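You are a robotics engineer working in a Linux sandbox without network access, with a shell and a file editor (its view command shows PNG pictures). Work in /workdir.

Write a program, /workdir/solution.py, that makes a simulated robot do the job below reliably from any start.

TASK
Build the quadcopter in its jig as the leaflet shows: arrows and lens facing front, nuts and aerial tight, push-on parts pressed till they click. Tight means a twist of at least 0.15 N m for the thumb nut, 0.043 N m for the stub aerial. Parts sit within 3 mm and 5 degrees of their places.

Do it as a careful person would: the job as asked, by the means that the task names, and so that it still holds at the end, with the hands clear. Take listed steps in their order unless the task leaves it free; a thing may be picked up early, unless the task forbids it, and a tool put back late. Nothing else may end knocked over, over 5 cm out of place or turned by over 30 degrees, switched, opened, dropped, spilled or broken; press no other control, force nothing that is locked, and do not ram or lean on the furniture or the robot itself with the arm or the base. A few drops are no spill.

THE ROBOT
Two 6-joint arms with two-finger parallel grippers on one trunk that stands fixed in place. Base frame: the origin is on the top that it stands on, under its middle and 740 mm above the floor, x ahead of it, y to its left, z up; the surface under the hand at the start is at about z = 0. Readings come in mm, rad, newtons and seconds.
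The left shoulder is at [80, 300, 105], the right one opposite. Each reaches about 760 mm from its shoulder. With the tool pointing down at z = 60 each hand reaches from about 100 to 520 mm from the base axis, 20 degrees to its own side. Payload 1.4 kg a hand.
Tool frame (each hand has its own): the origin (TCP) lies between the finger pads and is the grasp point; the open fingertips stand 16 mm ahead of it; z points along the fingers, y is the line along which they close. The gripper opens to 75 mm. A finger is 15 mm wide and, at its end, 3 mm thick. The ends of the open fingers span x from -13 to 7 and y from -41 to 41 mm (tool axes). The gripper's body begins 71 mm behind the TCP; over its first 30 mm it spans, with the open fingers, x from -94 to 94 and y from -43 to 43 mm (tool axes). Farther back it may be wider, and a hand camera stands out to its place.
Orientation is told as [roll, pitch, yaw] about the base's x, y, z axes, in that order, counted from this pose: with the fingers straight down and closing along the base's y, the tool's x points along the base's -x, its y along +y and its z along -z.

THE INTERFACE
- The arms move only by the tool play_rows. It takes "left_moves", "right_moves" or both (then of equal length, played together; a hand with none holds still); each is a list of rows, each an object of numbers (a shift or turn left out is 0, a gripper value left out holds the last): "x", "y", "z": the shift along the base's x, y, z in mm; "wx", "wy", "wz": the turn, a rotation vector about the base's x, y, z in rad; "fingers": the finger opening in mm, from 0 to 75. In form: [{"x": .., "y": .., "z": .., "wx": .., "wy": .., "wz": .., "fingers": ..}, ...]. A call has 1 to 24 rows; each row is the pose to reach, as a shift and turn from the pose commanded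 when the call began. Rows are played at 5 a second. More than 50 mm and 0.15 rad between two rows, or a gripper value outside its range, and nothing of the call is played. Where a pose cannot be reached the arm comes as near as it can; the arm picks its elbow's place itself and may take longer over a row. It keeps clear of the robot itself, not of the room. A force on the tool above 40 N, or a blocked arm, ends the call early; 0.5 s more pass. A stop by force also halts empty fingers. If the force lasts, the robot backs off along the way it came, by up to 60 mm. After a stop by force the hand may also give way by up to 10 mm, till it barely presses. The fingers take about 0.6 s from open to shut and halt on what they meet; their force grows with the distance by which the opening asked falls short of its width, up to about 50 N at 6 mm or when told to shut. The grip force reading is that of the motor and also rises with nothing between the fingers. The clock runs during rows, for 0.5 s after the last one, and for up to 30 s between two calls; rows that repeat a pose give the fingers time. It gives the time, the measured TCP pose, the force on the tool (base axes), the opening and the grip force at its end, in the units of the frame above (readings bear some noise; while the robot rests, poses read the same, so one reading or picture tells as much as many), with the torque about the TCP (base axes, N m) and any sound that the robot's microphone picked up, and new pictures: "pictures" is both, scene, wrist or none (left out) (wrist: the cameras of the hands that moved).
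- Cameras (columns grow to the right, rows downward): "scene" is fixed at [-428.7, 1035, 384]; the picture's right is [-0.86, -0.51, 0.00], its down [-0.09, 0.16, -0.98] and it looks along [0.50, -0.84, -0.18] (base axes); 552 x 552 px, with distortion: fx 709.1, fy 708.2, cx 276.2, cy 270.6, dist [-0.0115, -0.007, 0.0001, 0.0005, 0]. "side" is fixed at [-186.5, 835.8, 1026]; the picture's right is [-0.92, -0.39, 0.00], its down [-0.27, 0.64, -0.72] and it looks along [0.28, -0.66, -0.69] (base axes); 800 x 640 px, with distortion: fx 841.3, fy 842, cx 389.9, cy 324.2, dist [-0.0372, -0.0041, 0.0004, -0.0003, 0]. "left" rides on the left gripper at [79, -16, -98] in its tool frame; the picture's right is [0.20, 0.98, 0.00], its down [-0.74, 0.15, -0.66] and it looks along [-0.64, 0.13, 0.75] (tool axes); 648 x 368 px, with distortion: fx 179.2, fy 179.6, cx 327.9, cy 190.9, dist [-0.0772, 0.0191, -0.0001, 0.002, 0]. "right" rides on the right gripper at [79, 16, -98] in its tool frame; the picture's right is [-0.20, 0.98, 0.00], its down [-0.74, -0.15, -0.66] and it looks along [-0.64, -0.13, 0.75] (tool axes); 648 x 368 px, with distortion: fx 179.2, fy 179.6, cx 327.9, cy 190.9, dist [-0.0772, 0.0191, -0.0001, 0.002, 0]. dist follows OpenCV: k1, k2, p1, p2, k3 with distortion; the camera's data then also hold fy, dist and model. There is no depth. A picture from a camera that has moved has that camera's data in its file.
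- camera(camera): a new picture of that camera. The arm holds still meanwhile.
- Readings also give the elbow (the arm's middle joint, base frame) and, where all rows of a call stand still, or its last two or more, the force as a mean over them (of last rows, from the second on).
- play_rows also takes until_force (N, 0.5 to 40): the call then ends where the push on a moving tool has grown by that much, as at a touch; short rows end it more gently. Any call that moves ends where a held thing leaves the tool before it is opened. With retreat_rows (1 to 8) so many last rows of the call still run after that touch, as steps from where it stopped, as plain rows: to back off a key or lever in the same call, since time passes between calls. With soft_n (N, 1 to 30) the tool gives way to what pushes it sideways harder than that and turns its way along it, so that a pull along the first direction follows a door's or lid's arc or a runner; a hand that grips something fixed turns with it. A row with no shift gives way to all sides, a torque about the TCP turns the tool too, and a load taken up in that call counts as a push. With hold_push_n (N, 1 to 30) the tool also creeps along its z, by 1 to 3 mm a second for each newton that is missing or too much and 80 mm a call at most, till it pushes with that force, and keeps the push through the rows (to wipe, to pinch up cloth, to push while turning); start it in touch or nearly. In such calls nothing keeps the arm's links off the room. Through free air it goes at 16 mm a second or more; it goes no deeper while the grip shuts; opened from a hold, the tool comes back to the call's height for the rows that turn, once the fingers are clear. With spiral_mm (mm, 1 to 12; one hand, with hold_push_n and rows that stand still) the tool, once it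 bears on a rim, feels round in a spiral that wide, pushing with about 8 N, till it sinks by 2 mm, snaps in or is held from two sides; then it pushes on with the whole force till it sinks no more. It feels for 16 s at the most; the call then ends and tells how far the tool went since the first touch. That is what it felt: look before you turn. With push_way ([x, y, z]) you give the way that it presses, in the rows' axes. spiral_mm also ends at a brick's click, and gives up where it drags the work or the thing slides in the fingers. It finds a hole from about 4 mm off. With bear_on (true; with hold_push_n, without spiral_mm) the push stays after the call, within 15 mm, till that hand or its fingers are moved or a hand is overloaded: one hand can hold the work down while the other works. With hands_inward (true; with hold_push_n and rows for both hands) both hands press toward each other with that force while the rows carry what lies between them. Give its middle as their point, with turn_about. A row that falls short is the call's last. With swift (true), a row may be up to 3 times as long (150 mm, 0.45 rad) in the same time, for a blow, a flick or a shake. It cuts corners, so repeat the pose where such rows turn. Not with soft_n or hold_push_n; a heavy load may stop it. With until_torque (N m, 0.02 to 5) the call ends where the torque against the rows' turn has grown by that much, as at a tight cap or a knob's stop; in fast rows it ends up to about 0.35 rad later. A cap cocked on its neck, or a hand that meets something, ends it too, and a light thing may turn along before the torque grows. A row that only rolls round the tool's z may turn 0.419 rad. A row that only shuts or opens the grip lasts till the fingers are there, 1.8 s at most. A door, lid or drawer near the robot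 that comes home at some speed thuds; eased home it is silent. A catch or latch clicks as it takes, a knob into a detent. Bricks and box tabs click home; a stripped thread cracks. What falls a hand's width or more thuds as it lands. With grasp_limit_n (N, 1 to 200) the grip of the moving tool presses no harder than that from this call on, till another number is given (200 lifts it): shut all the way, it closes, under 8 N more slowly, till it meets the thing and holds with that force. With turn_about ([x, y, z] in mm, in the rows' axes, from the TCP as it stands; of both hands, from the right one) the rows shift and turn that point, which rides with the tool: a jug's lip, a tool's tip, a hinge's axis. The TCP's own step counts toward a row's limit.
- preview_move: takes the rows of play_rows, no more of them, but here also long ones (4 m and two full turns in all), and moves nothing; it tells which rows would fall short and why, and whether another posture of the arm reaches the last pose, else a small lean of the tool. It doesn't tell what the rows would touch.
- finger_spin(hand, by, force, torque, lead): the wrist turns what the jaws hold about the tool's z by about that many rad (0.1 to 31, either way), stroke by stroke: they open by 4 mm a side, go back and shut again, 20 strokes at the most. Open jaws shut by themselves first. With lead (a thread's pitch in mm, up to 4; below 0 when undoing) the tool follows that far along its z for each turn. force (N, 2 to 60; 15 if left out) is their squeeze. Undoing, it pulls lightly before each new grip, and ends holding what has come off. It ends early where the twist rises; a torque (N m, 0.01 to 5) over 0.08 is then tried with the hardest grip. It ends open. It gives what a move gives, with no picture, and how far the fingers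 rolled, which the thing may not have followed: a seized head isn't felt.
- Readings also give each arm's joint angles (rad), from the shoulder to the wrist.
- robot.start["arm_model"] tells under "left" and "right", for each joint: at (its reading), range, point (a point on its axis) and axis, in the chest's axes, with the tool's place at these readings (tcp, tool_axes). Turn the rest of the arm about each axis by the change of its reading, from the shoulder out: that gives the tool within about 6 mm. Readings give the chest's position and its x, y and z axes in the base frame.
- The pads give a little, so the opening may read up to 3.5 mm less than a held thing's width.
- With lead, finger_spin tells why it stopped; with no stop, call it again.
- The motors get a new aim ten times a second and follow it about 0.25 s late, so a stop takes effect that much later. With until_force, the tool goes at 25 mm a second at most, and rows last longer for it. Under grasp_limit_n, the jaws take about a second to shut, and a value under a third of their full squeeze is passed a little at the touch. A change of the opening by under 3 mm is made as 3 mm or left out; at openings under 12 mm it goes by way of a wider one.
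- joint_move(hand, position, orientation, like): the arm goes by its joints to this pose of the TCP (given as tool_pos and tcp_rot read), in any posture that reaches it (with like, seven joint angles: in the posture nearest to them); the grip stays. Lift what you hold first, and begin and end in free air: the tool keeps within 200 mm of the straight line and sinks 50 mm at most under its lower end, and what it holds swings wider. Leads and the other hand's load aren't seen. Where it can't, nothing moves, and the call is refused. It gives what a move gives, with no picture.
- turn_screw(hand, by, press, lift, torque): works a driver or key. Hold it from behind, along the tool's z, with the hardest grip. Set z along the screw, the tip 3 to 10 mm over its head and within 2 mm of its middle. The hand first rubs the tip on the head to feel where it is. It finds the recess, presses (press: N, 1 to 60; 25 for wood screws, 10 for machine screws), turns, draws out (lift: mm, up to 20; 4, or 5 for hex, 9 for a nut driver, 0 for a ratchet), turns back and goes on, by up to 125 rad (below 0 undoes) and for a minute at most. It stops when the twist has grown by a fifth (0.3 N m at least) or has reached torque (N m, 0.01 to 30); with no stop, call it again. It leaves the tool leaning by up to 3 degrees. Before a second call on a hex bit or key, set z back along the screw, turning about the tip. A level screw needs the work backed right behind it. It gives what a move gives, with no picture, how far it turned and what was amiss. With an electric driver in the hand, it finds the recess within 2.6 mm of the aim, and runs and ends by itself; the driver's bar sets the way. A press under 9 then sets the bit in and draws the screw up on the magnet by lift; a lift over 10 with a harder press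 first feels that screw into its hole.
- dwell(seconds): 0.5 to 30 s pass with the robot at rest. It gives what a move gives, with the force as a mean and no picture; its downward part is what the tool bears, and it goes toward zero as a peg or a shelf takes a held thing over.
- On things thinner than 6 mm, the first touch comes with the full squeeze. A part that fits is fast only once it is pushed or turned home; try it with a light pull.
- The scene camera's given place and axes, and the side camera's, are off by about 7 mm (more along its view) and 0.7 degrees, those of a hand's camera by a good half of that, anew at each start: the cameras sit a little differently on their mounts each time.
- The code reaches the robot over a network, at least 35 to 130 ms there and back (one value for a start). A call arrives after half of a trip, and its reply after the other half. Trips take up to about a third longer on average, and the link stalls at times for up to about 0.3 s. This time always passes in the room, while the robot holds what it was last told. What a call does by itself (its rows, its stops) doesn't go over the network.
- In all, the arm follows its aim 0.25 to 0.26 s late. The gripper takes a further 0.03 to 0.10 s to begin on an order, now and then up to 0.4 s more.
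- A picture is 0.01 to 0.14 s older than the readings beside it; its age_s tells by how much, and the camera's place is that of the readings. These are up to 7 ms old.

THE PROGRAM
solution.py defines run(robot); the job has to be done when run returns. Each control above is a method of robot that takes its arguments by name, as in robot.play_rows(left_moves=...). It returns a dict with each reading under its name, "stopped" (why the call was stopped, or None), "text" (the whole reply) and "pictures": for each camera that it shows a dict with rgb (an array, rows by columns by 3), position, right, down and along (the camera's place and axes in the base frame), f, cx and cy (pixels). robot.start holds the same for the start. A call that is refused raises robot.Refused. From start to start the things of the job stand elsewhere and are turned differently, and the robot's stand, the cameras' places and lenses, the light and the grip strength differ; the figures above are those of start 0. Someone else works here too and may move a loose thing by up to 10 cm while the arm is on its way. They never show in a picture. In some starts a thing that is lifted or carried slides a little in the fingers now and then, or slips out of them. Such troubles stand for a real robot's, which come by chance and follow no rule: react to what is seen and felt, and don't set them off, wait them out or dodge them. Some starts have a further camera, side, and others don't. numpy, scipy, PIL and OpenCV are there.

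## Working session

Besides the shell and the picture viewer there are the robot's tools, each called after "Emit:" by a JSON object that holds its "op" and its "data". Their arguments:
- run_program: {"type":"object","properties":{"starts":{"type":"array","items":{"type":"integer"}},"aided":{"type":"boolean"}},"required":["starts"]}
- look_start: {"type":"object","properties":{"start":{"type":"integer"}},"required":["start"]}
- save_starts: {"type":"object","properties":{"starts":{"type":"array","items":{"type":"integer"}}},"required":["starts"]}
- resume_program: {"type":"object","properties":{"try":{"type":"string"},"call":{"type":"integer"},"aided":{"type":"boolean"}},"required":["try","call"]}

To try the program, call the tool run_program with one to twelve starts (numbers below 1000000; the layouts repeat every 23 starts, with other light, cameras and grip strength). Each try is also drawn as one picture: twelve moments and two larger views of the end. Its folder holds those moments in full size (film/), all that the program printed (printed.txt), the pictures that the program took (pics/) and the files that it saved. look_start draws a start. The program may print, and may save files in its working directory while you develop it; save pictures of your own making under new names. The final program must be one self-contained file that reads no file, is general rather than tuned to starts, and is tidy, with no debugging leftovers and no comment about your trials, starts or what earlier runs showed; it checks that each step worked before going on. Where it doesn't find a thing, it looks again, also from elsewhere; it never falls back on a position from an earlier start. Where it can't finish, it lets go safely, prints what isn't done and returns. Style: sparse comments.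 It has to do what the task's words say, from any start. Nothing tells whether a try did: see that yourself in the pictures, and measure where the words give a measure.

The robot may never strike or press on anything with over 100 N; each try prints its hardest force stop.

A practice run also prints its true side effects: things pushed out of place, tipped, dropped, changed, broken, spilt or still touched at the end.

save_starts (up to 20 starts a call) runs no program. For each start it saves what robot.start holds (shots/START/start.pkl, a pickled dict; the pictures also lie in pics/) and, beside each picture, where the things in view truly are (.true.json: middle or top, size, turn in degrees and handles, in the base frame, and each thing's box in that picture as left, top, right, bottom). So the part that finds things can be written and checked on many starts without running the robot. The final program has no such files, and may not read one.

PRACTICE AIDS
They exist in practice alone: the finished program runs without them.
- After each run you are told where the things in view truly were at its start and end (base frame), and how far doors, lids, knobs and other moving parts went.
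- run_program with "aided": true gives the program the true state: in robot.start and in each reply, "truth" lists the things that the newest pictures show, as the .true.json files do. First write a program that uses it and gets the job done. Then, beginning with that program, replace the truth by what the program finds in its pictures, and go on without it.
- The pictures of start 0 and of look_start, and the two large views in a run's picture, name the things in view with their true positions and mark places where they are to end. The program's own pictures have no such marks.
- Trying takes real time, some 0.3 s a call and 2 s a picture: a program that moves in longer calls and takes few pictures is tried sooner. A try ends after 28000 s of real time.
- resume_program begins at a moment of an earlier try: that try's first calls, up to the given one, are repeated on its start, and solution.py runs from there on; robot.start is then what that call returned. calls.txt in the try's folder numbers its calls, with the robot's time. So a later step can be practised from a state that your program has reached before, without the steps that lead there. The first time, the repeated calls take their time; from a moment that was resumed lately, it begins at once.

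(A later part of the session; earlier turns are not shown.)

```bash
cd /workdir; cat src/f_find.py src/g_hand.py
```

```text
# ---------------------------------------------------------------- finding things in a picture

def likeness(seen, wanted, slack=0.33):
    """How well (0 to 1) tones match, allowing for shade and sheen."""
    d, depth = seen - wanted, norm(wanted[..., 1:])
    way = unit(wanted[..., 1:] + 1e-6)
    along, across = (d[..., 1:] * way).sum(-1), d[..., 1] * way[..., 1] - d[..., 2] * way[..., 0]
    return np.exp(-0.5 * ((d[..., 0] / slack) ** 2 + (along / (0.05 + 0.3 * depth)) ** 2
                          + (across / (0.05 + 0.13 * depth)) ** 2))


def grid(lo, hi, step):
    return np.stack(np.meshgrid(np.arange(lo[0], hi[0], step), np.arange(lo[1], hi[1], step)), -1)


def reduced(view, shape):
    return cv2.resize(np.float32(view.exposure.raw), shape[::-1], interpolation=cv2.INTER_AREA)


def even_out(view, on_table, table_colour):
    """Scales the picture so that the table has its usual colour everywhere; on_table marks every fourth pixel."""
    d = tones(reduced(view, on_table.shape)) - tones(table_colour)
    plain = on_table & (norm(d[..., 1:]) < 0.06) & (abs(d[..., 0]) < 0.6)
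    usual = np.median(d[plain, 0]) if plain.sum() > 100 else 0
    shade = cv2.medianBlur(np.uint8(128 + 200 * np.where(plain, d[..., 0], usual)), 25)
    view.exposure = Exposure(view.exposure.raw, TABLE / table_colour, np.exp(cv2.blur(np.float32(shade), (9, 9)) / 200 - 0.64))


def blots(view, colour, mask=True):
    """Patches of a colour within the mask: middle and area in pixels."""
    colour, layers = np.array(colour, float), view.layers()
    shades = colour, 0.68 * colour, 0.6 * colour + 0.3 * colour.mean()
    like = np.max([likeness(layers.tones, np.float32(tones(shade))) for shade in shades], 0)
    found = np.uint8((like * (1 - layers.bare) > 0.45) & mask)
    found = cv2.morphologyEx(found, cv2.MORPH_CLOSE, np.ones((3, 3)))
    if (colour == WHITE).all():  # parts them from the table's thin pale edge
        found = cv2.morphologyEx(found, cv2.MORPH_OPEN, np.ones((4, 4)))
    _, _, stats, middles = cv2.connectedComponentsWithStats(found)
    return [(m, a) for m, a in zip(middles[1:], stats[1:, cv2.CC_STAT_AREA]) if a >= 12]


class Look:
    """What a body would look like in a view, on a thinned-out set of pixels."""

    def __init__(self, view, body, pixels=500, others=()):
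        uv = view.project(apply(body.T, body.model.corners))
        lo, hi = np.clip(uv.min(0) - 3, -60, view.size), np.clip(uv.max(0) + 4, 1, view.size + 60)
        step = max(1.0, np.sqrt(np.prod(np.maximum(hi - lo, 1)) / pixels))
        uv = grid(lo, np.maximum(hi, lo + 1), step)
        which, solid, depth, colour = view.trace([body, *others], view.rays(uv))
        own = (which == 0).reshape(uv.shape[:2])
        self.whole = (view.trace([body], view.rays(uv))[0] == 0).sum() if others else own.sum()
        self.uv, self.colour = uv[own], colour[which == 0]
        self.area = (step * depth[which == 0].mean() / view.focal[0]) ** 2 if own.any() else 0.0

    def scores(self, view, shifts, glares=()):
        """Per shift and pixel: 1 where the picture shows the body, below 0 where it shows bare table."""
        uv, wanted = self.uv + shifts[:, None], tones(self.colour)
        tone, bare, vivid = view.sample(uv, 'tones'), view.sample(uv, 'bare'), norm(wanted[:, 1:]) > 0.3
        like = np.max([likeness(tone, wanted)] + [0.8 * vivid * likeness(tone, tones(np.minimum(self.colour + glare, 255)), 0.2)
                                                  for glare in glares], 0)
        return (like * (1 - bare) - (1 - like) * (0.1 + 0.6 * bare)) * view.inside(uv, 0)


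def resting(kind, rest, at, turn):
    return pose([at[0], at[1], 0], rz(turn)) @ kind.rests[rest]


def laid_flat(kind, rest, T):
    return resting(kind, rest, apply(T, kind.middle), heading(T @ inv(kind.rests[rest])))


def guesses(view, kind, rest, middle, reach):
    """Poses in which a part would account for a patch of colour, the likeliest first."""
    T = kind.rests[rest]
    key = apply(T, kind.key_middle)
    at = view.on_plane(middle, key[2])[0]
    span = 2 * PI / (kind.fold or 1) if rest == 0 else 2 * PI
    turns = [0] if not kind.fold and abs(T[2, 2]) > 0.9 else np.arange(0, span - 0.01, 5 * DEG if kind.radius > 40 else 15 * DEG)
    shifts = grid((-reach, -reach), (reach + 0.1, reach + 0.1), reach / 3).reshape(-1, 2)
    found = []
    for turn in turns:
        body = Body(kind.model, resting(kind, rest, at - rz(turn) @ key, turn))
        look = Look(view, body)
        if len(look.uv) > 5:
            total = look.scores(view, shifts).sum(1) * look.area
            found.append((total.max(), turn, shifted(body.T, view.on_plane(middle + shifts[total.argmax()], key[2])[0] - at)))
    kept = []
    for total, turn, T in sorted(found, key=lambda f: -f[0]):
        if total > 0.8 * max(f[0] for f in found) and all(abs(wrap(turn - t, span)) > 0.7 for t, _ in kept):
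            kept.append((turn, T))
    return [T for _, T in kept[:4]]


class Part(Body):
    """state is loose, held or fitted; rest tells in which of its kind's ways a loose part lies.

    A perched part lies on something other than the table, and only roughly in that way.
    """

    perched = False

    def __init__(self, kind, T, rest=0):
        super().__init__(kind.model, T)
        self.kind, self.rest, self.state = kind, rest, 'loose'

    def middle(self):
        return apply(self.T, self.kind.middle)

    def looks_right(self):
        return self.shown > 0.5 and self.match > 0.1 and self.support > 0.45 and self.support + self.match > 0.85

    def seems_there(self):
        """A milder test, for a part that is expected and lies in the gripper's shadow."""
        return self.match > -0.15 and self.support + max(self.match, 0) > 0.42

    def evidence(self):
        return max(self.support - 0.2, 0.01) * self.extent

    def is_gone(self):
        """Whether much bare table shows in its place. Glare alone does not make it so."""
        return self.match < -0.22 and self.support < 0.45


def backdrop(bodies, around, within=170):
    return [Body(b.model, b.T, tracked=False) for b in bodies if norm(b.T[:3, 3] - around) < within]


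def refit(view, part, others, shift=4, coarse=0, turn=8):
    """A loose part as this view has it, judged."""
    seen = Part(part.kind, part.T, part.rest)
    seen.spread = spread_of((shift, shift, 0.02), (0.02, 0.02, turn))
    others = backdrop(others, part.T[:3, 3])
    fit([view], [seen, *others], (4, 2.5, 1.5), coarse)
    judge(view, seen, others)
    return seen


def other_way(view, seen, others):
    """For a part that looks much the same lying in other ways: one that suits a close view clearly better, or None."""
    kind, found = seen.kind, []
    if kind in (BOARD, CONTROLLER, NOSE, NUT, DOME, BATTERY):
        turn = heading(seen.T @ inv(kind.rests[seen.rest]))
        for rest, T in enumerate(kind.rests):
            for quarter in range(4 if kind.fold or abs(T[2, 2]) < 0.9 else 1):
                found.append(refit(view, Part(kind, resting(kind, rest, seen.middle(), turn + quarter * PI / 2), rest), others, 4, 2))
    best = max(found, key=Part.evidence, default=None)
    return best if best and best.seems_there() and best.evidence() > 1.2 * seen.evidence() else None


def explain(view, middle, area, kinds, others, any_rest=False):
    """The part that best accounts for a patch of colour, or None."""
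    found = []
    for kind in kinds:
        scale = view.focal[0] / norm(view.on_plane(middle, 10)[0] - view.T[:3, 3])
        if 0.2 < area / scale ** 2 / kind.key_area < 4.5:
            for rest in range(len(kind.rests)) if any_rest else kind.usual:
                found += [refit(view, Part(kind, T, rest), others)
                          for T in guesses(view, kind, rest, middle, max(3, 0.3 * scale * kind.radius))]
    return max(found, key=lambda part: part.merit * (1 if part.rest in part.kind.usual else 0.7), default=None)


def judge(view, body, others=()):
    """Leaves in the body the share of its area that looks right (match) and that area in square mm (merit)."""
    look = Look(view, body, 2500, view.with_riders(list(others)))
    scores = look.scores(view, np.zeros((1, 2)), (50, 100))[0]
    body.match = scores.mean() if len(scores) > 5 else 0.0
    body.shown = len(scores) and view.inside(look.uv, 0).mean() * len(scores) / look.whole
    body.merit = scores.sum() * look.area * (0.3 + body.support)


def find_jig(view):
    """The jig in a view whose pose is only roughly known, or None."""
    best = None
    for middle, area in blots(view, YELLOW):
        at = view.on_plane(middle, DECK)[0]
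        if not 40 < area * (norm(at - view.T[:3, 3]) / view.focal[0]) ** 2 < 1500 or norm((at[:2] - [300, 0]) / [170, 220]) > 1:
            continue
        for T in guesses(view, JIG, 0, middle, 9):
            rough = Body(JIG.model, T)
            judge(view, rough)
            for farther in (0, -0.07, 0.07) if rough.match > 0.1 else ():
                body = Body(JIG.model, shifted(T, farther * (at - view.T[:3, 3])), spread_of(15, 4))
                fit([view], [body], (10, 7, 5, 4, 3, 2))
                if body.extent > 500 and body.support > (best.support if best else 0.45):
                    best = body
    return best


# ---------------------------------------------------------------- finding a part that has fallen onto something

@functools.cache
def speckles(kind, count):
    """Points strewn over a part's outside, from its middle, with their normals and solids."""
    rng, found = np.random.default_rng(0), []
    for eye in kind.middle + 400 * unit(rng.normal(size=(200, 3))):
        rays, depth = unit(kind.middle + kind.radius * rng.uniform(-1, 1, (80, 3)) - eye), np.full(80, 1e5)
        solid, normal = kind.model.cast(eye, rays, depth)
        found.append(np.c_[eye + rays * depth[:, None] - kind.middle, normal, solid][solid >= 0])
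    found, kept = np.vstack(found), []
    places, away = np.c_[found[:, :3], 3 * found[:, 3:6]], np.inf
    for _ in range(count):
        kept.append(np.argmax(away))
        away = np.minimum(away, norm(places - places[kept[-1]]))
    return found[kept, :3], found[kept, 3:6], found[kept, 6].astype(int)


class Clues:
    """Where a view shows a kind's colours in places in which the known things do not account for them."""

    def __init__(self, view, kind, known):
        pixels = grid((0.5, 0.5), view.size, 2)
        _, _, depth, colour = view.trace(view.with_riders(known), view.rays(pixels))
        seen, expected = view.sample(pixels, 'tones'), tones(colour).reshape(*pixels.shape[:2], 3)
        usual = np.max([likeness(seen, np.roll(expected, shift, (0, 1)), 0.22) for shift in itertools.product((-1, 0, 1), repeat=2)]
                       + [view.sample(pixels, 'bare')], 0)
        like = np.max([[likeness(seen, tones(shade * own)) for own in kind.model.colours] for shade in (1, 0.68)], 0)
        self.gains = like * (1 - usual) * view.free[::2, ::2] - (1 - like) * (0.1 + 0.6 * usual)
        self.view, self.depth = view, depth.reshape(usual.shape)

    def scores(self, points, normals, solids):
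        """How well surface points (poses by points) suit the view."""
        to_eye, uv = self.view.T[:3, 3] - points, self.view.project(points)
        distance = norm(to_eye)
        j, i = np.moveaxis((np.clip(uv, 0, self.view.size - 1) / 2).astype(int), -1, 0)
        shown = self.view.inside(uv) & (distance < self.depth[i, j] + 6)
        return 4 * (self.gains[solids, i, j] * shown * np.maximum((to_eye * normals).sum(-1) / distance, 0)).mean(-1)


def perches(views, kind, known, heights, near):
    """Poses near a point, on whatever stands there, in which a part suits the views: score and pose, the best first."""
    rng, (points, normals, solids) = np.random.default_rng(0), speckles(kind, 160)
    clues = [Clues(view, kind, known) for view in views]

    def rated(at, R):
        world, facing = (v @ R.transpose(0, 2, 1) for v in (points, normals))
        world += at[:, None]
        afloat = abs(heights.above(world, 0).min(1))
        return (np.mean([clue.scores(world, facing, solids) for clue in clues], 0)
                - 0.006 * np.minimum(afloat, 12) + 0.02 * np.minimum(world[..., 2].min(1), 0))

    def turns(n, spread):
        return Rotation.from_rotvec(rng.normal(size=(n, 3)) * spread).as_matrix()

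    found = []
    for rest, reach in zip(np.resize(np.r_[0, 0:len(kind.rests)], 30), np.linspace(50, 120, 30)):
        R = turns(2000, [0.3, 0.3, 0]) @ turns(2000, [0, 0, 10]) @ kind.rests[rest][:3, :3]
        at = (near + rng.uniform(-reach, reach, (2000, 3))) * [1, 1, 0]
        at[:, 2] = -heights.above(points @ R.transpose(0, 2, 1) + at[:, None], 0).min(1)
        best = np.argsort(-rated(at, R))[:4]
        found.append((at[best], R[best]))
    at, R = map(np.concatenate, zip(*found))
    score = rated(at, R)
    for size in np.geomspace(1, 0.15, 300):
        new_at, new_R = at + rng.normal(size=at.shape) * 4 * size, turns(len(R), 5 / min(kind.radius, 30) * size) @ R
        new = rated(new_at, new_R)
        better = new > score
        at[better], R[better], score[better] = new_at[better], new_R[better], new[better]
    return [(score[k], pose(at[k], R[k]) @ pose(-kind.middle)) for k in np.argsort(-score)]


def nearest_rest(kind, T):
    """The twin of a pose and the way of lying that are most alike."""
    turns = kind.fold or 72
    ways = itertools.product([T @ pose(R=rz(2 * PI * k / turns)) for k in range(turns)], range(len(kind.rests)))
    return max(ways, key=lambda way: way[0][2, :3] @ kind.rests[way[1]][2, :3])


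def perched_part(views, kind, known, heights, near):
    """The part on which the views agree, lying on whatever stands near a point, or None."""
    found, known, tried = [], backdrop(known, near, 330), []
    rough = perches(views, kind, known, heights, near)
    for score, T in rough:
        rest = nearest_rest(kind, T)[1]
        if score > max(0.06, 0.7 * rough[0][0]) and tried.count(rest) < 3 - len(tried) // 6:
            tried.append(rest)
            part, free = Part(kind, T), [copy.copy(view) for view in views]
            for view in free:
                view.spread = spread_of(0.6, 0.15)
            part.spread = spread_of(3, 7)
            fit(free, [part, *known], (4, 2.5, 1.5))
            note('perch', kind.name, 'score %.2f' % score, part, part.middle().round(), part.T[2, :3])
            found += [(part.evidence() * score, part.T)] * int(part.support + score > 0.55)
    if not found:
        return None
    part = Part(kind, *nearest_rest(kind, max(found, key=lambda f: f[0])[1]))
    part.perched = True
    return part


# ---------------------------------------------------------------- one arm

BAND = np.array([0.15, 0.27, 0.2, 0.17, 0.17, 0.15]) * DEG
STIFFNESS = np.array([80., 80, 80, 10, 10, 10])
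ROW_KEYS = ('x', 'y', 'z', 'wx', 'wy', 'wz')


class Fault(Exception):
    """A step went wrong, and may be tried again."""


class Moved(Fault):
    """A part no longer lies where it was seen."""


class GiveUp(Exception):
    """The job cannot be finished."""


class Hand:
    """An arm with its gripper and camera.

    q is what the joints read and aim what they were last told; friction keeps the two up to BAND apart.
    load is the part in the fingers and grip its pose in the camera's frame. failed lists postures that went wrong.
    """

    def __init__(self, robot, side, calibration):
        self.robot, self.side, self.cal = robot, side, calibration
        self.q = self.load = self.hold = self.grip = self.held_gap = None
        self.sounds = []
        self.lag, self.finger_fits, self.table_colours, self.failed = 0.0, [], [], []
        self.read(robot.start)
        self.aim = self.q

    def read(self, reply):
        turn = Rotation.from_euler('xyz', reply[self.side + '_tcp_rot']).as_matrix() @ DOWN
        q = joints(self.side, pose(reply[self.side + '_tool_pos'], turn))
        q = np.where(np.isfinite(q), q, np.delete(reply[self.side + '_joint angles'], 2))
        if self.q is not None:
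            self.lag = np.clip(self.lag + (q[0] - self.q[0]) / (0.08 * DEG), -1, 1)
        self.q, self.reply = q, reply
        self.sounds += [str(reply['heard'])] if reply.get('heard') else []
        self.gap, self.force = reply[self.side + '_finger_gap'], np.array(reply[self.side + '_force'])

    def frames(self, q=None):
        return self.cal.frames(self.side, self.q if q is None else q, self.lag)

    def tool(self, q=None):
        return self.frames(q)[..., -1, :, :] @ FLANGE

    def camera(self):
        return self.tool() @ self.cal.mount(self.side)

    def readings(self, T):
        return self.cal.readings(self.side, T, self.lag)

    def slack(self, q):
        """Both the readings and the true angles have to stay within the joints' ranges."""
        return np.minimum(slack(q), slack(q + self.cal.errors[self.side][OFFSET]) - 0.02)

    def within_range(self, q):
        offset = self.cal.errors[self.side][OFFSET]
        return np.clip(q, JOINT_LOW + np.maximum(0.02 - offset, 0) + 0.03, JOINT_HIGH - np.maximum(0.02 + offset, 0) - 0.03)

    def play(self, aims, fingers=None, look=False, **how):
        """Plays joint aims as rows and tells why they were stopped, if they were. fingers maps rows to openings."""
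        if not np.isfinite(aims).all():
            raise Fault(f'the {self.side} arm cannot reach there')
        jump = gap_between(forward(self.side, aims[0]), forward(self.side, self.aim))
        if max(norm(jump[:3]) / 49, norm(jump[3:]) / 0.145) > (3 if how.get('swift') else 1):
            self.ease(aims[0], 0)
        for k in range(0, len(aims), 24):
            start = forward(self.side, self.aim)
            steps = np.array([gap_between(T, start) for T in forward(self.side, aims[k:k + 24])])
            for before, step in zip(steps[:, 3:], steps[1:, 3:]):
                step -= 2 * PI * unit(step) * (norm(step - before) > PI)
            rows = [dict(zip(ROW_KEYS, step.tolist())) for step in steps]
            for row, gap in (fingers or {}).items():
                if k <= row < k + 24:
                    rows[row - k]['fingers'] = float(gap)
            try:
                self.read(self.robot.play_rows(**{self.side + '_moves': rows}, pictures='wrist' if look else 'none', **how))
            except self.robot.Refused as refusal:
                raise Fault(f'a move was refused: {refusal}') from None
            stopped = self.reply['stopped'] or 'short' in self.reply['text'] and 'fell short'
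            self.aim = self.q if stopped else aims[k:k + 24][-1]
            if self.load and self.gap < self.held_gap - 6:
                raise Fault(f'the {self.load.kind.name} has slipped out')
            if stopped:
                return stopped
        return None

    def sweep(self, q, stride=40):
        """Goes straight through joint space, easing in and out."""
        lead = np.where(abs(q - self.q) > 0.3 * DEG, np.sign(q - self.q) * BAND, np.clip(self.aim - self.q, -3 * BAND, 3 * BAND))
        T = forward(self.side, np.linspace(self.aim, q + lead, 21))
        moves, turns = norm(np.diff(T[:, :3, 3], axis=0)), norm(norm(np.diff(T[:, :3, :3], axis=0))) / np.sqrt(2)
        steps = np.r_[0.4, np.ones(int(20 * max(moves.max() / stride, turns.max() / 0.125))), 0.6, 0.25, 0.06]
        aims = self.aim + (steps.cumsum() / steps.sum())[:, None] * (q + lead - self.aim)
        stopped = self.play(aims)
        if not stopped and abs(self.q - q).max() > 1.5 * DEG:
            stopped = self.play(np.array([self.aim] * 4))
        miss = gap_between(forward(self.side, q), forward(self.side, self.q))
        if stopped or norm(miss[:3]) > 12 or norm(miss[3:]) > 5 * DEG:
            note('held up', said(self), self.q, q, self)
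            self.relax()
            raise Fault(f'the {self.side} arm was held up on its way')
        self.aim = self.aim + 0.4 * (self.q - q)

    def line(self, T, stride=10, **how):
        """Goes in a straight line to a true pose."""
        here = self.tool()
        step = gap_between(T, here)
        n = int(max(norm(step[:3]) / stride, norm(step[3:]) / 0.1)) + 1
        q = self.readings(np.array([nudged(here, step * k / n) for k in range(n + 1)]))
        if self.slack(q[1:]).min() < min(self.slack(q[0]), 0):
            raise Fault(f'the {self.side} arm cannot reach there')
        way, lead = q[-1] - q[0], self.aim - self.q
        lead = np.where(abs(way) > 0.07 * DEG, np.sign(way) * np.maximum(np.sign(way) * lead, 0.8 * BAND), lead)
        return self.play(q[1:] + np.clip(lead, -3 * BAND, 3 * BAND), **how)

    def settle(self, T, within=0.7, tries=3):
        """Takes out what friction has left between the tool and a pose."""
        for _ in range(tries):
            miss = gap_between(T, self.tool())
            if norm(miss[:3] * [1, 1, 0.7]) < within and norm(miss[3:]) < within * DEG:
                break
            self.line(T)

    def rise(self, height):
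        """Goes straight up, as far as the arm reaches."""
        ups = np.array([shifted(self.tool(), h * UP) for h in np.linspace(height, 1, 9)])
        within = self.slack(self.readings(ups)) > 0.002
        if within.any():
            self.line(ups[within.argmax()])

    def bear_down(self, T, force):
        """Pushes straight down on what holds the tool up at T, and tells how high the tool then truly is."""
        q = self.readings(T)
        frames = links(self.side, q)
        torques = force * np.cross(joint_axes(frames), forward(self.side, q)[:3, 3] - frames[:, :3, 3])[:, 2] / 1000
        flex = torques * self.cal.errors[self.side][FLEX]
        self.ease(q - flex - torques / STIFFNESS)
        return self.tool(self.q + flex)[2, 3]

    def ease(self, aim, rest=2):
        """Shifts the aim gently, and waits there for so many rows."""
        step = gap_between(forward(self.side, aim), forward(self.side, self.aim))
        n = int(max(norm(step[:3]) / 8, norm(step[3:]) / 0.05)) + 1
        return self.play(np.vstack([np.linspace(self.aim, aim, n + 1)[1:]] + [aim] * rest))

    def relax(self):
        """Stops pressing on whatever the arm touches, and takes where it comes to rest as the aim."""
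        self.ease(self.q)
        self.aim = self.q

    def fingers(self, gap):
        self.play(np.array([self.aim] * 3), {0: gap})

    def picture(self):
        self.play(self.aim[None], look=True)
        view = View(self.reply['pictures'][self.side], self.camera())
        view.side, view.q, view.lag, view.gap = self.side, self.q, self.lag, self.gap
        return view

    def find_mount(self, view):
        """Places the camera on the gripper by where it sees the open fingers."""
        seen, fingers = copy.copy(view), Body(gripper_model(round(self.gap)), np.eye(4))
        seen.T, seen.spread, seen.riders = MOUNT[self.side], spread_of(2.6, 0.4), []
        fit([seen], [fingers], (7, 4, 2.5))
        if fingers.support > 0.55:
            self.finger_fits.append(gap_between(seen.T, MOUNT[self.side]))
            self.cal.set_mount(self.side, np.median(self.finger_fits, 0), seen.doubt)
```

```bash
cd /workdir; cat src/h_cell.py
```

```text
# ---------------------------------------------------------------- the workplace

GAZES = np.array([rz(a) @ ry(-p) @ rx(s) @ DOWN for a in np.arange(24) * PI / 12
                  for p in (-0.35, -0.15, 0, 0.15, 0.3, 0.45, 0.65) for s in (-0.4, -0.2, 0, 0.2, 0.4)])
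PARKED = np.array([0, -0.25, 1.8, 1.35, PI / 2, 0])
RAISED = np.array([0, 0.1, 1.2, 1.35, PI / 2, 0])
RETREATS = [(20, 0, 0), (45, 0, 0), (30, 25, 0), (55, 45, 0), (100, 0, 0), (90, 70, 0), (160, 40, 0)] + [
    (up, back, turn * PI / 4) for up, back in ((25, 30), (8, 35), (50, 70)) for turn in (4, 2, -2, 1, -1, 3, -3, 0)]
LIFTS = np.array([(0, -lift, bend, 0, 0, 0) for lift, bend in ((0.06, 0), (0.15, 0.05), (0.3, 0.15), (0.1, -0.15))])
SIGHT = unit(np.array([0, -0.42, 1]))
FLOOR_GRID = grid((-60, -720), (860, 680), 4)
LEAFLET_BEHIND_JIG, LEAFLET_DEPTH, LEAFLET_WIDTH = 152, 230, 420


def best_run(gains, places):
    """The ends of the stretch with the largest sum, and that sum."""
    total = np.r_[0, gains.cumsum()]
    end = (total - np.minimum.accumulate(total)).argmax()
    start = total[:end + 1].argmin()
    edges = np.r_[places - 2, places[-1] + 2]
    return edges[start], edges[end], total[end] - total[start]


class Cell:
    """The two arms, what they have found, and their ways through it."""

    def __init__(self, robot):
        self.cal = Calibration()
        self.hands = [Hand(robot, side, self.cal) for side in SIDES]
        self.jig, self.parts, self.views, self.surveyed = None, [], [], False
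        self.table, self.table_turn = np.array([[-20., -425.], [735., 340.]]), 0.0
        self.leaflet, self.measured = (455, -330, 330), False
        self.lay_ground()

    def other(self, hand):
        return self.hands[1 - self.hands.index(hand)]

    def off_table(self, points):
        """Distances beyond the table's front, right, back and left edges."""
        local = points[..., :2] @ rz(self.table_turn)[:2, :2]
        return np.concatenate([self.table[0] - local, local - self.table[1]], -1)

    def lay_ground(self):
        """The heights of all that never moves. Walls stand at the back and right, other work lies on the left."""
        x, y = Heights.cells()
        cos, sin = np.float32([np.cos(self.table_turn), np.sin(self.table_turn)])
        u, v, ground = x * cos + y * sin, y * cos - x * sin, np.zeros(Heights.SHAPE, np.int16)
        (front, right), (back, left) = self.table
        self.top = (u > front) & (u < back) & (v > right) & (v < left)
        wall, (foot, low, high) = 15 * self.measured, self.leaflet
        other_work = np.where(v > left + 110, 300 if self.measured else 70, 70)
        for part in self.parts:
            if part.state == 'loose' and self.off_table(part.middle())[3] > -15:
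                away = np.hypot(x - part.middle()[0], y - part.middle()[1]) - part.kind.radius
                other_work = np.select([away < 22, away < 110], [0, np.minimum(other_work // 2, 75)], other_work)
        blocks = [(v > left + 20, other_work), ((u > back + wall) | (v < right - wall) | (np.hypot(np.maximum(x, 0), y) < 28), 900),
                  ((v > low - 4) & (v < high + 4), np.clip((u - foot) * 1.6 + 6, 0, 265))]
        blocks += [(np.hypot(x, y) < r, height) for r, height in ((40, 112), (51, 72), (57, 52))]
        for side in SIDES:
            a, b, _ = np.float32(apply(self.cal.foot(side), SHOULDER[side]))
            blocks += [(np.hypot(x - a, y - b) < 46, 170),
                       ((abs(x - a + 7) < 43) & (abs(y - b) < 106), np.clip(72 - 0.6 * abs(y - b), 0, 60))]
        for where, height in blocks:
            np.maximum(ground, where * np.int16(10 * height), out=ground)
        self.ground = Heights(ground)
        self.remap()

    def heights_without(self, part, to_come=()):
        return Heights(self.ground.map, [apply(b.T, s.points) for b in [*self.standing(part), *to_come] for s in b.model.solids])

    def remap(self):
        """Until the parts are known, anything may stand on the table."""
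        known = self.heights_without(None) if self.jig else self.ground
        self.heights = known if self.surveyed else Heights(np.maximum(known.map, 620))

    def room(self, hand, q, extra=10):
        frames = hand.frames(q)
        load = None if hand.load is None else apply(self.cal.mount(hand.side) @ hand.grip, hand.load.kind.skin)
        return np.min([self.heights.room(hand.side, frames, hand.gap, extra, load), apart(frames, self.other(hand).frames()) + 5,
                       off_itself(hand.side, q, hand.gap) + 6 - max(extra, 8)], 0)

    def clear_way(self, hand, a, b, extra=10, least=6):
        return self.room(hand, np.linspace(a, b, int(abs(b - a).max() / 0.025) + 3), extra).min() > least

    def retreats(self, hand, q):
        """Postures above or beside this one: with the tool kept as it is where that can be, or lifted from the shoulder."""
        T = hand.tool(q)
        inward = unit((SHOULDER[hand.side] - T[:3, 3]) * [1, 1, 0])
        found = hand.readings(np.array([shifted(T, up * UP + rz(turn) @ inward * back) for up, back, turn in RETREATS]))
        found = np.r_[found[np.isfinite(found).all(1)], q + LIFTS]
        return hand.within_range(found[np.argsort(hand.slack(found) < 0.02, kind='stable')])

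    def ways_out(self, hand, q):
        """This posture, and roomy ones near it to which the way from it is clear."""
        extra = 1 if self.room(hand, q, 1) > -3 else -5
        least, ways = min(4, self.room(hand, q, extra) - 1), [q]
        for way in self.retreats(hand, q):
            if len(ways) < 7 and self.room(hand, way) > 6 and self.clear_way(hand, q, way, extra, least):
                ways.append(way)
        return ways

    def work_free(self, hand):
        """Moves a hand that has no clear way out to where it has more room."""
        found = self.retreats(hand, hand.q)
        ways = np.array([np.linspace(hand.q, way, 9)[1:] for way in found])
        hand.sweep(found[(np.minimum(self.room(hand, ways, -5), 5).sum(1) + np.minimum(self.room(hand, found), 10)).argmax()], 15)

    def route(self, hand, q, start=None):
        if hand.slack(q) < -0.02:
            return None
        starts, ends = self.ways_out(hand, hand.q if start is None else start), self.ways_out(hand, q)
        for i, j in sorted(itertools.product(range(len(starts)), range(len(ends))), key=sum):
            if self.clear_way(hand, starts[i], ends[j]):
                return [starts[i]] * (i > 0) + [ends[j]] + [q] * (j > 0)
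        for via in [PARKED, *(np.where(np.arange(6) % 5, raised, share * starts[0] + (1 - share) * q)
                              for raised in (PARKED, RAISED) for share in (0.5, 0, 1, 0.25, 0.75))]:
            i = next((i for i, way in enumerate(starts) if self.clear_way(hand, way, via)), None)
            j = next((j for j, way in enumerate(ends) if i is not None and self.clear_way(hand, via, way)), None)
            if j is not None:
                return [starts[i]] * (i > 0) + [via, ends[j]] + [q] * (j > 0)
        return None

    def hand_out(self):
        return max(self.hands, key=lambda hand: abs(hand.q - PARKED).max())

    def park(self, hand):
        if abs(hand.q - PARKED).max() > 0.15:
            self.travel(hand, PARKED, False)

    def travel(self, hand, q, make_way=True):
        if make_way:
            self.park(self.other(hand))
        way = self.route(hand, q)
        if way is None and self.route(hand, PARKED) is None:
            self.work_free(hand)
            way = self.route(hand, q)
        if way is None:
            raise Fault(f'the {hand.side} arm has no free way')
        for step in way:
            hand.sweep(step)

    # ------------------------------------------------------------ looking

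    def viewpoints(self, hand, target, distances):
        """Postures that look at a point, with how slanted the view is and the distance."""
        mount = self.cal.mount(hand.side)
        ray = mount[:3, :3] @ SIGHT
        T = np.array([pose(target - R @ (mount[:3, 3] + d * ray), R) for R in GAZES for d in distances])
        q, slant = hand.readings(T), np.arccos(-T[:, 2, :3] @ ray)
        good = np.flatnonzero((hand.slack(q) > 0.1) & (q[:, 2] < 2.5) & (slant < 1.0))
        good = good[self.room(hand, q[good], 16) > 18] if len(good) else good
        return q[good], slant[good], np.tile(distances, len(GAZES))[good]

    def look_from(self, hand, postures, cost):
        """A picture from the cheapest of the postures that the arm can get to."""
        for k in np.argsort(cost)[:6]:
            if self.route(hand, postures[k]):
                with contextlib.suppress(Fault):
                    self.travel(hand, postures[k])
                    return self.look(hand)
        return None

    def look_at(self, hand, target, distance=250, slant=0.0):
        self.park(self.other(hand))
        q, slants, distances = self.viewpoints(hand, target, distance * np.array([0.85, 1, 1.15, 1.35]))
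        return self.look_from(hand, q, 1.5 * (slants - slant) ** 2 + abs(distances - distance) / 150
                              + 0.1 * abs(q - hand.q).max(1, initial=0))

    def look(self, hand):
        view = hand.picture()
        self.place_view(view)
        self.tone(hand, view)
        return view

    def place_view(self, view):
        mount = self.cal.mount(view.side)
        view.T = self.cal.tool(view.side, view.q, view.lag) @ mount
        view.riders = [(gripper_model(round(view.gap)), inv(mount))]

    def on_table(self, spots, margin=12, beyond=0):
        """beyond is how much of the bench that joins the table on the left counts as well."""
        off = self.off_table(spots)
        next_door = (off[..., :3].max(-1) < 0) & (off[..., 3] > 0) & (off[..., 3] < beyond)
        return next_door | (off.max(-1) < margin) & (self.ground.above(spots * [1, 1, 0], 0) > -10)

    def tone(self, hand, view):
        """Evens out a picture's colours and marks where loose parts could show."""
        pixels = grid((1.5, 1.5), view.size, 4)
        shape, spots = pixels.shape[:2], view.on_plane(pixels, 0)
        unhidden = view.trace(view.with_riders([]), view.rays(pixels))[0] < 0
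        free = unhidden & self.on_table(spots, 3)
        likely = free | unhidden & self.on_table(view.on_plane(pixels, 30), beyond=130)
        view.free = cv2.resize(np.uint8(likely.reshape(shape)), tuple(view.size), interpolation=cv2.INTER_NEAREST) > 0
        if self.measured:
            view.brink = (*rz(self.table_turn)[:2, 1], self.table[1, 1])
        if self.jig:
            free &= abs(apply(inv(self.jig.T), spots)[:, :2]).max(1) > 99
        free = free.reshape(shape)
        small = reduced(view, shape)[free]
        if len(small) > 300:
            blueness = tones(small) @ [0, -1, 1]
            hand.table_colours.append(np.median(small[blueness > np.percentile(blueness, 85) - 0.1], 0))
        even_out(view, free, np.median(hand.table_colours or [TABLE], 0))

    def measure_table(self):
        """Finds the table's edges and the leaflet's foot from where the pictures show bare table."""
        spots = np.concatenate([FLOOR_GRID, 0 * FLOOR_GRID[..., :1]], -1)
        votes = 0
        for view in self.views:
            self.place_view(view)
            local = apply(inv(view.T), spots)
            uv = view.pixels(local)
            tone = view.sample(uv, 'tones') - tones(TABLE)
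            votes += ((norm(tone[..., 1:]) < 0.055) & (abs(tone[..., 0]) < 0.55) & view.inside(uv, 2)
                      & (view.sample(uv, 'burnt') == 0) & (local[..., 2] > 0.35 * norm(local)) & (norm(local) < 750))
        us, vs, best = FLOOR_GRID[0, :, 0], FLOOR_GRID[:, 0, 1], None
        for turn in np.arange(-6, 6.1, 0.5) * DEG:
            cells = np.float32((FLOOR_GRID @ rz(-turn)[:2, :2] - FLOOR_GRID[0, 0]) / 4)
            bare = cv2.remap(np.float32(votes >= 2), cells, None, cv2.INTER_LINEAR)
            right, left, across = best_run(bare[:, (us > 120) & (us < 480)].mean(1) - 0.3, vs)
            _, back, along = best_run(bare[(vs > right) & (vs < left)].mean(0) - 0.2, us)
            if best is None or across + along > best[0]:
                best = across + along, turn, bare, right, left, back
        _, self.table_turn, bare, right, left, back = best
        u, v = self.jig.T[:2, 3] @ rz(self.table_turn)[:2, :2]
        foot = best_run(np.where(us > u + 104, 0.5 - bare[abs(vs - v) < 130].mean(0), -1), us)[0]
        foot = min(foot, u + LEAFLET_BEHIND_JIG)
        strip = 0.35 - bare[:, (us > foot + 6) & (us < foot + 50)].mean(1)
        low, high, _ = best_run(np.where(abs(vs - v) < 300, strip, -1), vs)
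        self.leaflet = foot, min(low, high - LEAFLET_WIDTH), max(high, low + LEAFLET_WIDTH)
        self.table, self.measured = np.array([[-20, right], [min(back, foot + LEAFLET_DEPTH), left]]), True
        self.lay_ground()

    def open_to(self, view, spots):
        """Which spots a view shows from near by and from well above."""
        self.place_view(view)
        rays = spots - view.T[:3, 3]
        passing = spots - np.linspace(0.4, 0.9, 6)[:, None, None] * rays
        return (view.inside(view.project(spots), 20) & (norm(rays) < 350) & (unit(rays)[:, 2] < -0.55)
                & (view.trace(view.with_riders([]), unit(rays))[0] < 0) & (self.ground.above(passing, 0).min(0) > 0))

    def survey(self, views, times):
        """Adds views until every spot within reach has been seen so many times."""
        spots = grid(self.table[0] + [90, 30], self.table[1] + [-30, 50], 30).reshape(-1, 2)
        spots = np.c_[spots, np.zeros(len(spots))] @ rz(-self.table_turn)
        spots = spots[self.on_table(spots, 0, 50) & (abs(spots - self.jig.T[:3, 3]).max(1) > 105)]
        seen = sum((self.open_to(view, spots) for view in views), np.zeros(len(spots)))
        for hand, sign in zip(self.hands, (1, -1)):
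            own = (sign * spots[:, 1] > 0) & (norm(spots - SHOULDER[hand.side]) < 680)
            for _ in range(7):
                wanting = spots[own & (seen < times)]
                if len(wanting) < 3:
                    break
                around = norm(wanting[:, None] - wanting) < 120
                target = wanting[around.sum(1).argmax()]
                own &= norm(spots - target) > 45
                view = self.look_at(hand, target)
                if view:
                    views.append(view)
                    seen += self.open_to(view, spots)

    def sight_jig(self, view):
        """Finds the jig in a view and learns the arm's errors from it."""
        seen = None
        if self.jig and any(s[0] == view.side for s in self.cal.sightings):
            seen = Body(self.jig.model, self.jig.T, spread_of(8, 3))
            fit([view], [seen], (6, 4, 3, 2), coarse=12)
        if seen is None or seen.support < 0.58:
            seen = find_jig(view)
        if seen is None or seen.support < 0.5 or seen.extent < 450:
            return False
        if self.jig is None:
            self.jig = Body(JIG.model, resting(JIG, 0, seen.T[:2, 3], heading(seen.T)))
            self.jig.anchor = self.jig.T, spread_of((100, 100, 0.01), (0.01, 0.01, 30))
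        self.cal.add(view, self.jig, seen.T, 4 * seen.doubt + spread_of(0.35, 0.1))
        self.cal.solve(3)
        return True

    def calibrate(self, hand):
        """Looks at the jig from postures that differ as much as can be."""
        self.park(self.other(hand))
        been, sighted = [], 0
        for _ in range(16):
            centre = self.jig.T[:3, 3] if self.jig else np.array([360., 0, 0])
            q, slant, _ = self.viewpoints(hand, centre + 15 * UP, np.array([205, 250, 310] if sighted > 1 else [260, 300]))
            novelty = np.min([norm((q - b) * [1.5, 2, 2, 1.5, 1.5, 0.7]) for b in been], 0) if been else 0
            view = self.look_from(hand, q, (0.8 if sighted > 1 else 3) * slant ** 2 - novelty)
            been.append(hand.q)
            if view is not None:
                hand.find_mount(view)
                self.place_view(view)
                self.views.append(view)
                sighted += self.sight_jig(view)
            if sighted >= 7:
                return
        raise Fault(f'the {hand.side} camera has not found the jig')

    # ------------------------------------------------------------ finding the parts

    def standing(self, but=None):
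        return [self.jig] + [part for part in self.parts if part.state != 'held' and part is not but]

    def missing(self, kind):
        return kind.count - sum(part.kind is kind for part in self.parts)

    def second_looks(self, part, views):
        """The part as the nearest views that take it in have it."""
        near = [(norm(part.middle() - view.T[:3, 3]), k) for k, view in enumerate(views)
                if view.inside(view.project(part.middle()), 12)]
        looks = []
        for distance, k in sorted(near):
            if distance < 430 and (len(looks) < 4 or sum(seen.looks_right() for _, seen in looks) < 3):
                seen = refit(views[k], part, self.standing(part), 6, 4)
                looks += [(views[k], seen)] * int(seen.shown > 0.75)
        return looks

    def find_parts(self, views, anyhow=False):
        """Adds the missing parts that the views show; with anyhow also those that have tipped or lie off the table."""
        keys = list(dict.fromkeys(kind.key for kind in KINDS if self.missing(kind)))
        patches = [{key: blots(view, key, view.free) for key in keys} for view in views]
        beyond = 115 if anyhow else 20
        for key in keys:
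            kinds = [kind for kind in KINDS if kind.key == key]
            seeds = [(view.on_plane(middle, 10)[0], view, middle, area)
                     for view, found in zip(views, patches) for middle, area in found[key]]
            seeds.sort(key=lambda seed: norm(seed[0] - seed[1].T[:3, 3]) + 500 * (self.off_table(seed[0])[3] > 12))
            tried = []
            for at, view, middle, area in seeds:
                patch = view.rays(middle + grid((-2, -2), (3, 3), 2))
                if (not any(map(self.missing, kinds)) or norm(at - view.T[:3, 3]) > 480 or self.off_table(at)[3] > beyond + 20
                        or sum(norm(at - t) < 15 for t in tried) > 3 or (view.trace(self.standing(), patch)[0] >= 0).any()):
                    continue
                part = explain(view, middle, area, kinds, self.standing(), anyhow)
                tried += [at] * (part is not None)
                if part and self.missing(part.kind) and part.looks_right() and self.on_table(part.middle(), beyond=beyond):
                    looks = [(v, seen) for v, seen in self.second_looks(part, views) if v is not view]
                    if sum(seen.looks_right() for _, seen in looks) >= min(0.3 * len(looks), 2):
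                        self.parts.append(part)
                        self.learn_from(part, [(view, part)] + looks)

    def learn_from(self, part, looks):
        """Uses the lines of sight to a loose part to learn the arms' errors away from the jig."""
        part.mark = Body(part.model, part.T)
        part.mark.anchor = part.T, spread_of((50, 50, 0.2), (0.1, 0.1, 40))
        for view, seen in looks:
            if seen.looks_right():
                ray = unit(seen.T[:3, 3] - view.T[:3, 3])
                doubt = spread_of(0.9, 20)
                doubt[:3, :3] += 12 ** 2 * np.outer(ray, ray)
                self.cal.add(view, part.mark, seen.T, doubt)

    def take_stock(self):
        """Learns the arms' errors, the table and the parts."""
        for hand in self.hands:
            self.park(hand)
        for hand in self.hands:
            self.calibrate(hand)
            self.park(hand)
            self.views.append(self.look(hand))
        for times in (2, 4, 6):
            self.measure_table()
            self.survey(self.views, times)
            self.measure_table()
            for view in self.views:
                self.tone(self.hands[SIDES.index(view.side)], view)
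            self.find_parts(self.views, anyhow=times > 4)
            self.cal.solve(3)
            for part in self.parts:
                part.T = laid_flat(part.kind, part.rest, pose(part.mark.T[:3, 3], part.T[:3, :3]))
            if not any(map(self.missing, KINDS)):
                break
        self.jig.anchor = self.jig.T, spread_of(0.01, 0.01)
        dump_views(self.views)  # DEV
        self.surveyed, self.views = True, []
        self.lay_ground()

    def review(self, view, around, within=200):
        """Checks the loose parts near a point against a view, and looks for those that have gone."""
        gone = []
        for part in self.parts:
            if part.state == 'loose' and norm(part.middle() - around) < within and norm(part.middle() - view.T[:3, 3]) < 330:
                seen = refit(view, part, self.standing(part), 4, 5)
                if seen.looks_right():
                    part.T = seen.T if norm(part.middle() - around) < 20 else part.T
                elif seen.shown > 0.8 and seen.is_gone():
                    note('gone', view, seen, part.kind.name)
                    gone.append(part)
        if gone:
            self.find_again(gone, [view])
        return not gone

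    def find_lying(self, views):
        """Adds the missing parts that the views show on the table and clear of other things."""
        known, heights = list(self.parts), self.heights_without(None)
        self.find_parts(views, anyhow=True)
        self.parts = [part for part in self.parts if part in known
                      or heights.above(apply(part.T, part.kind.skin) * [1, 1, part.rest in part.kind.usual], 4).min() > -2]

    def find_again(self, gone, views, *kinds):
        self.parts = [part for part in self.parts if part not in gone]
        self.find_lying(views)
        self.search([*kinds, *(part.kind for part in gone)], [part.middle() for part in gone], views)

    def search_round(self, kinds, point, views):
        """Looks for missing parts round a point, on the table and on whatever stands there."""
        for (distance, slant), hand in itertools.product(((280, 0), (230, 0.55)), self.hands):
            if any(map(self.missing, kinds)) and not hand.load:
                views += filter(None, [self.look_at(hand, point, distance, slant)])
                self.find_lying(views)
        near = [view for view in views if view.inside(view.project(point), 25) and norm(view.T[:3, 3] - point) < 400][-5:]
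        for kind in kinds:
            if self.missing(kind) and len(near) > 1:
                dump_perch(self, kind, near, point)  # DEV
                self.parts += filter(None, [perched_part(near, kind, self.standing(), self.heights_without(None), point)])

    def search(self, kinds, near=(), views=()):
        """Looks for missing parts, first near some points and then all over the table."""
        self.surveyed, views = False, list(views)
        self.remap()
        for points, times in (near, 1), ([self.jig.T[:3, 3] + DECK * UP], 3):
            for point in points:
                self.search_round(kinds, point, views)
            if any(map(self.missing, kinds)):
                self.survey(views, times)
                self.find_parts(views, anyhow=True)
        self.surveyed = True
        self.lay_ground()
```

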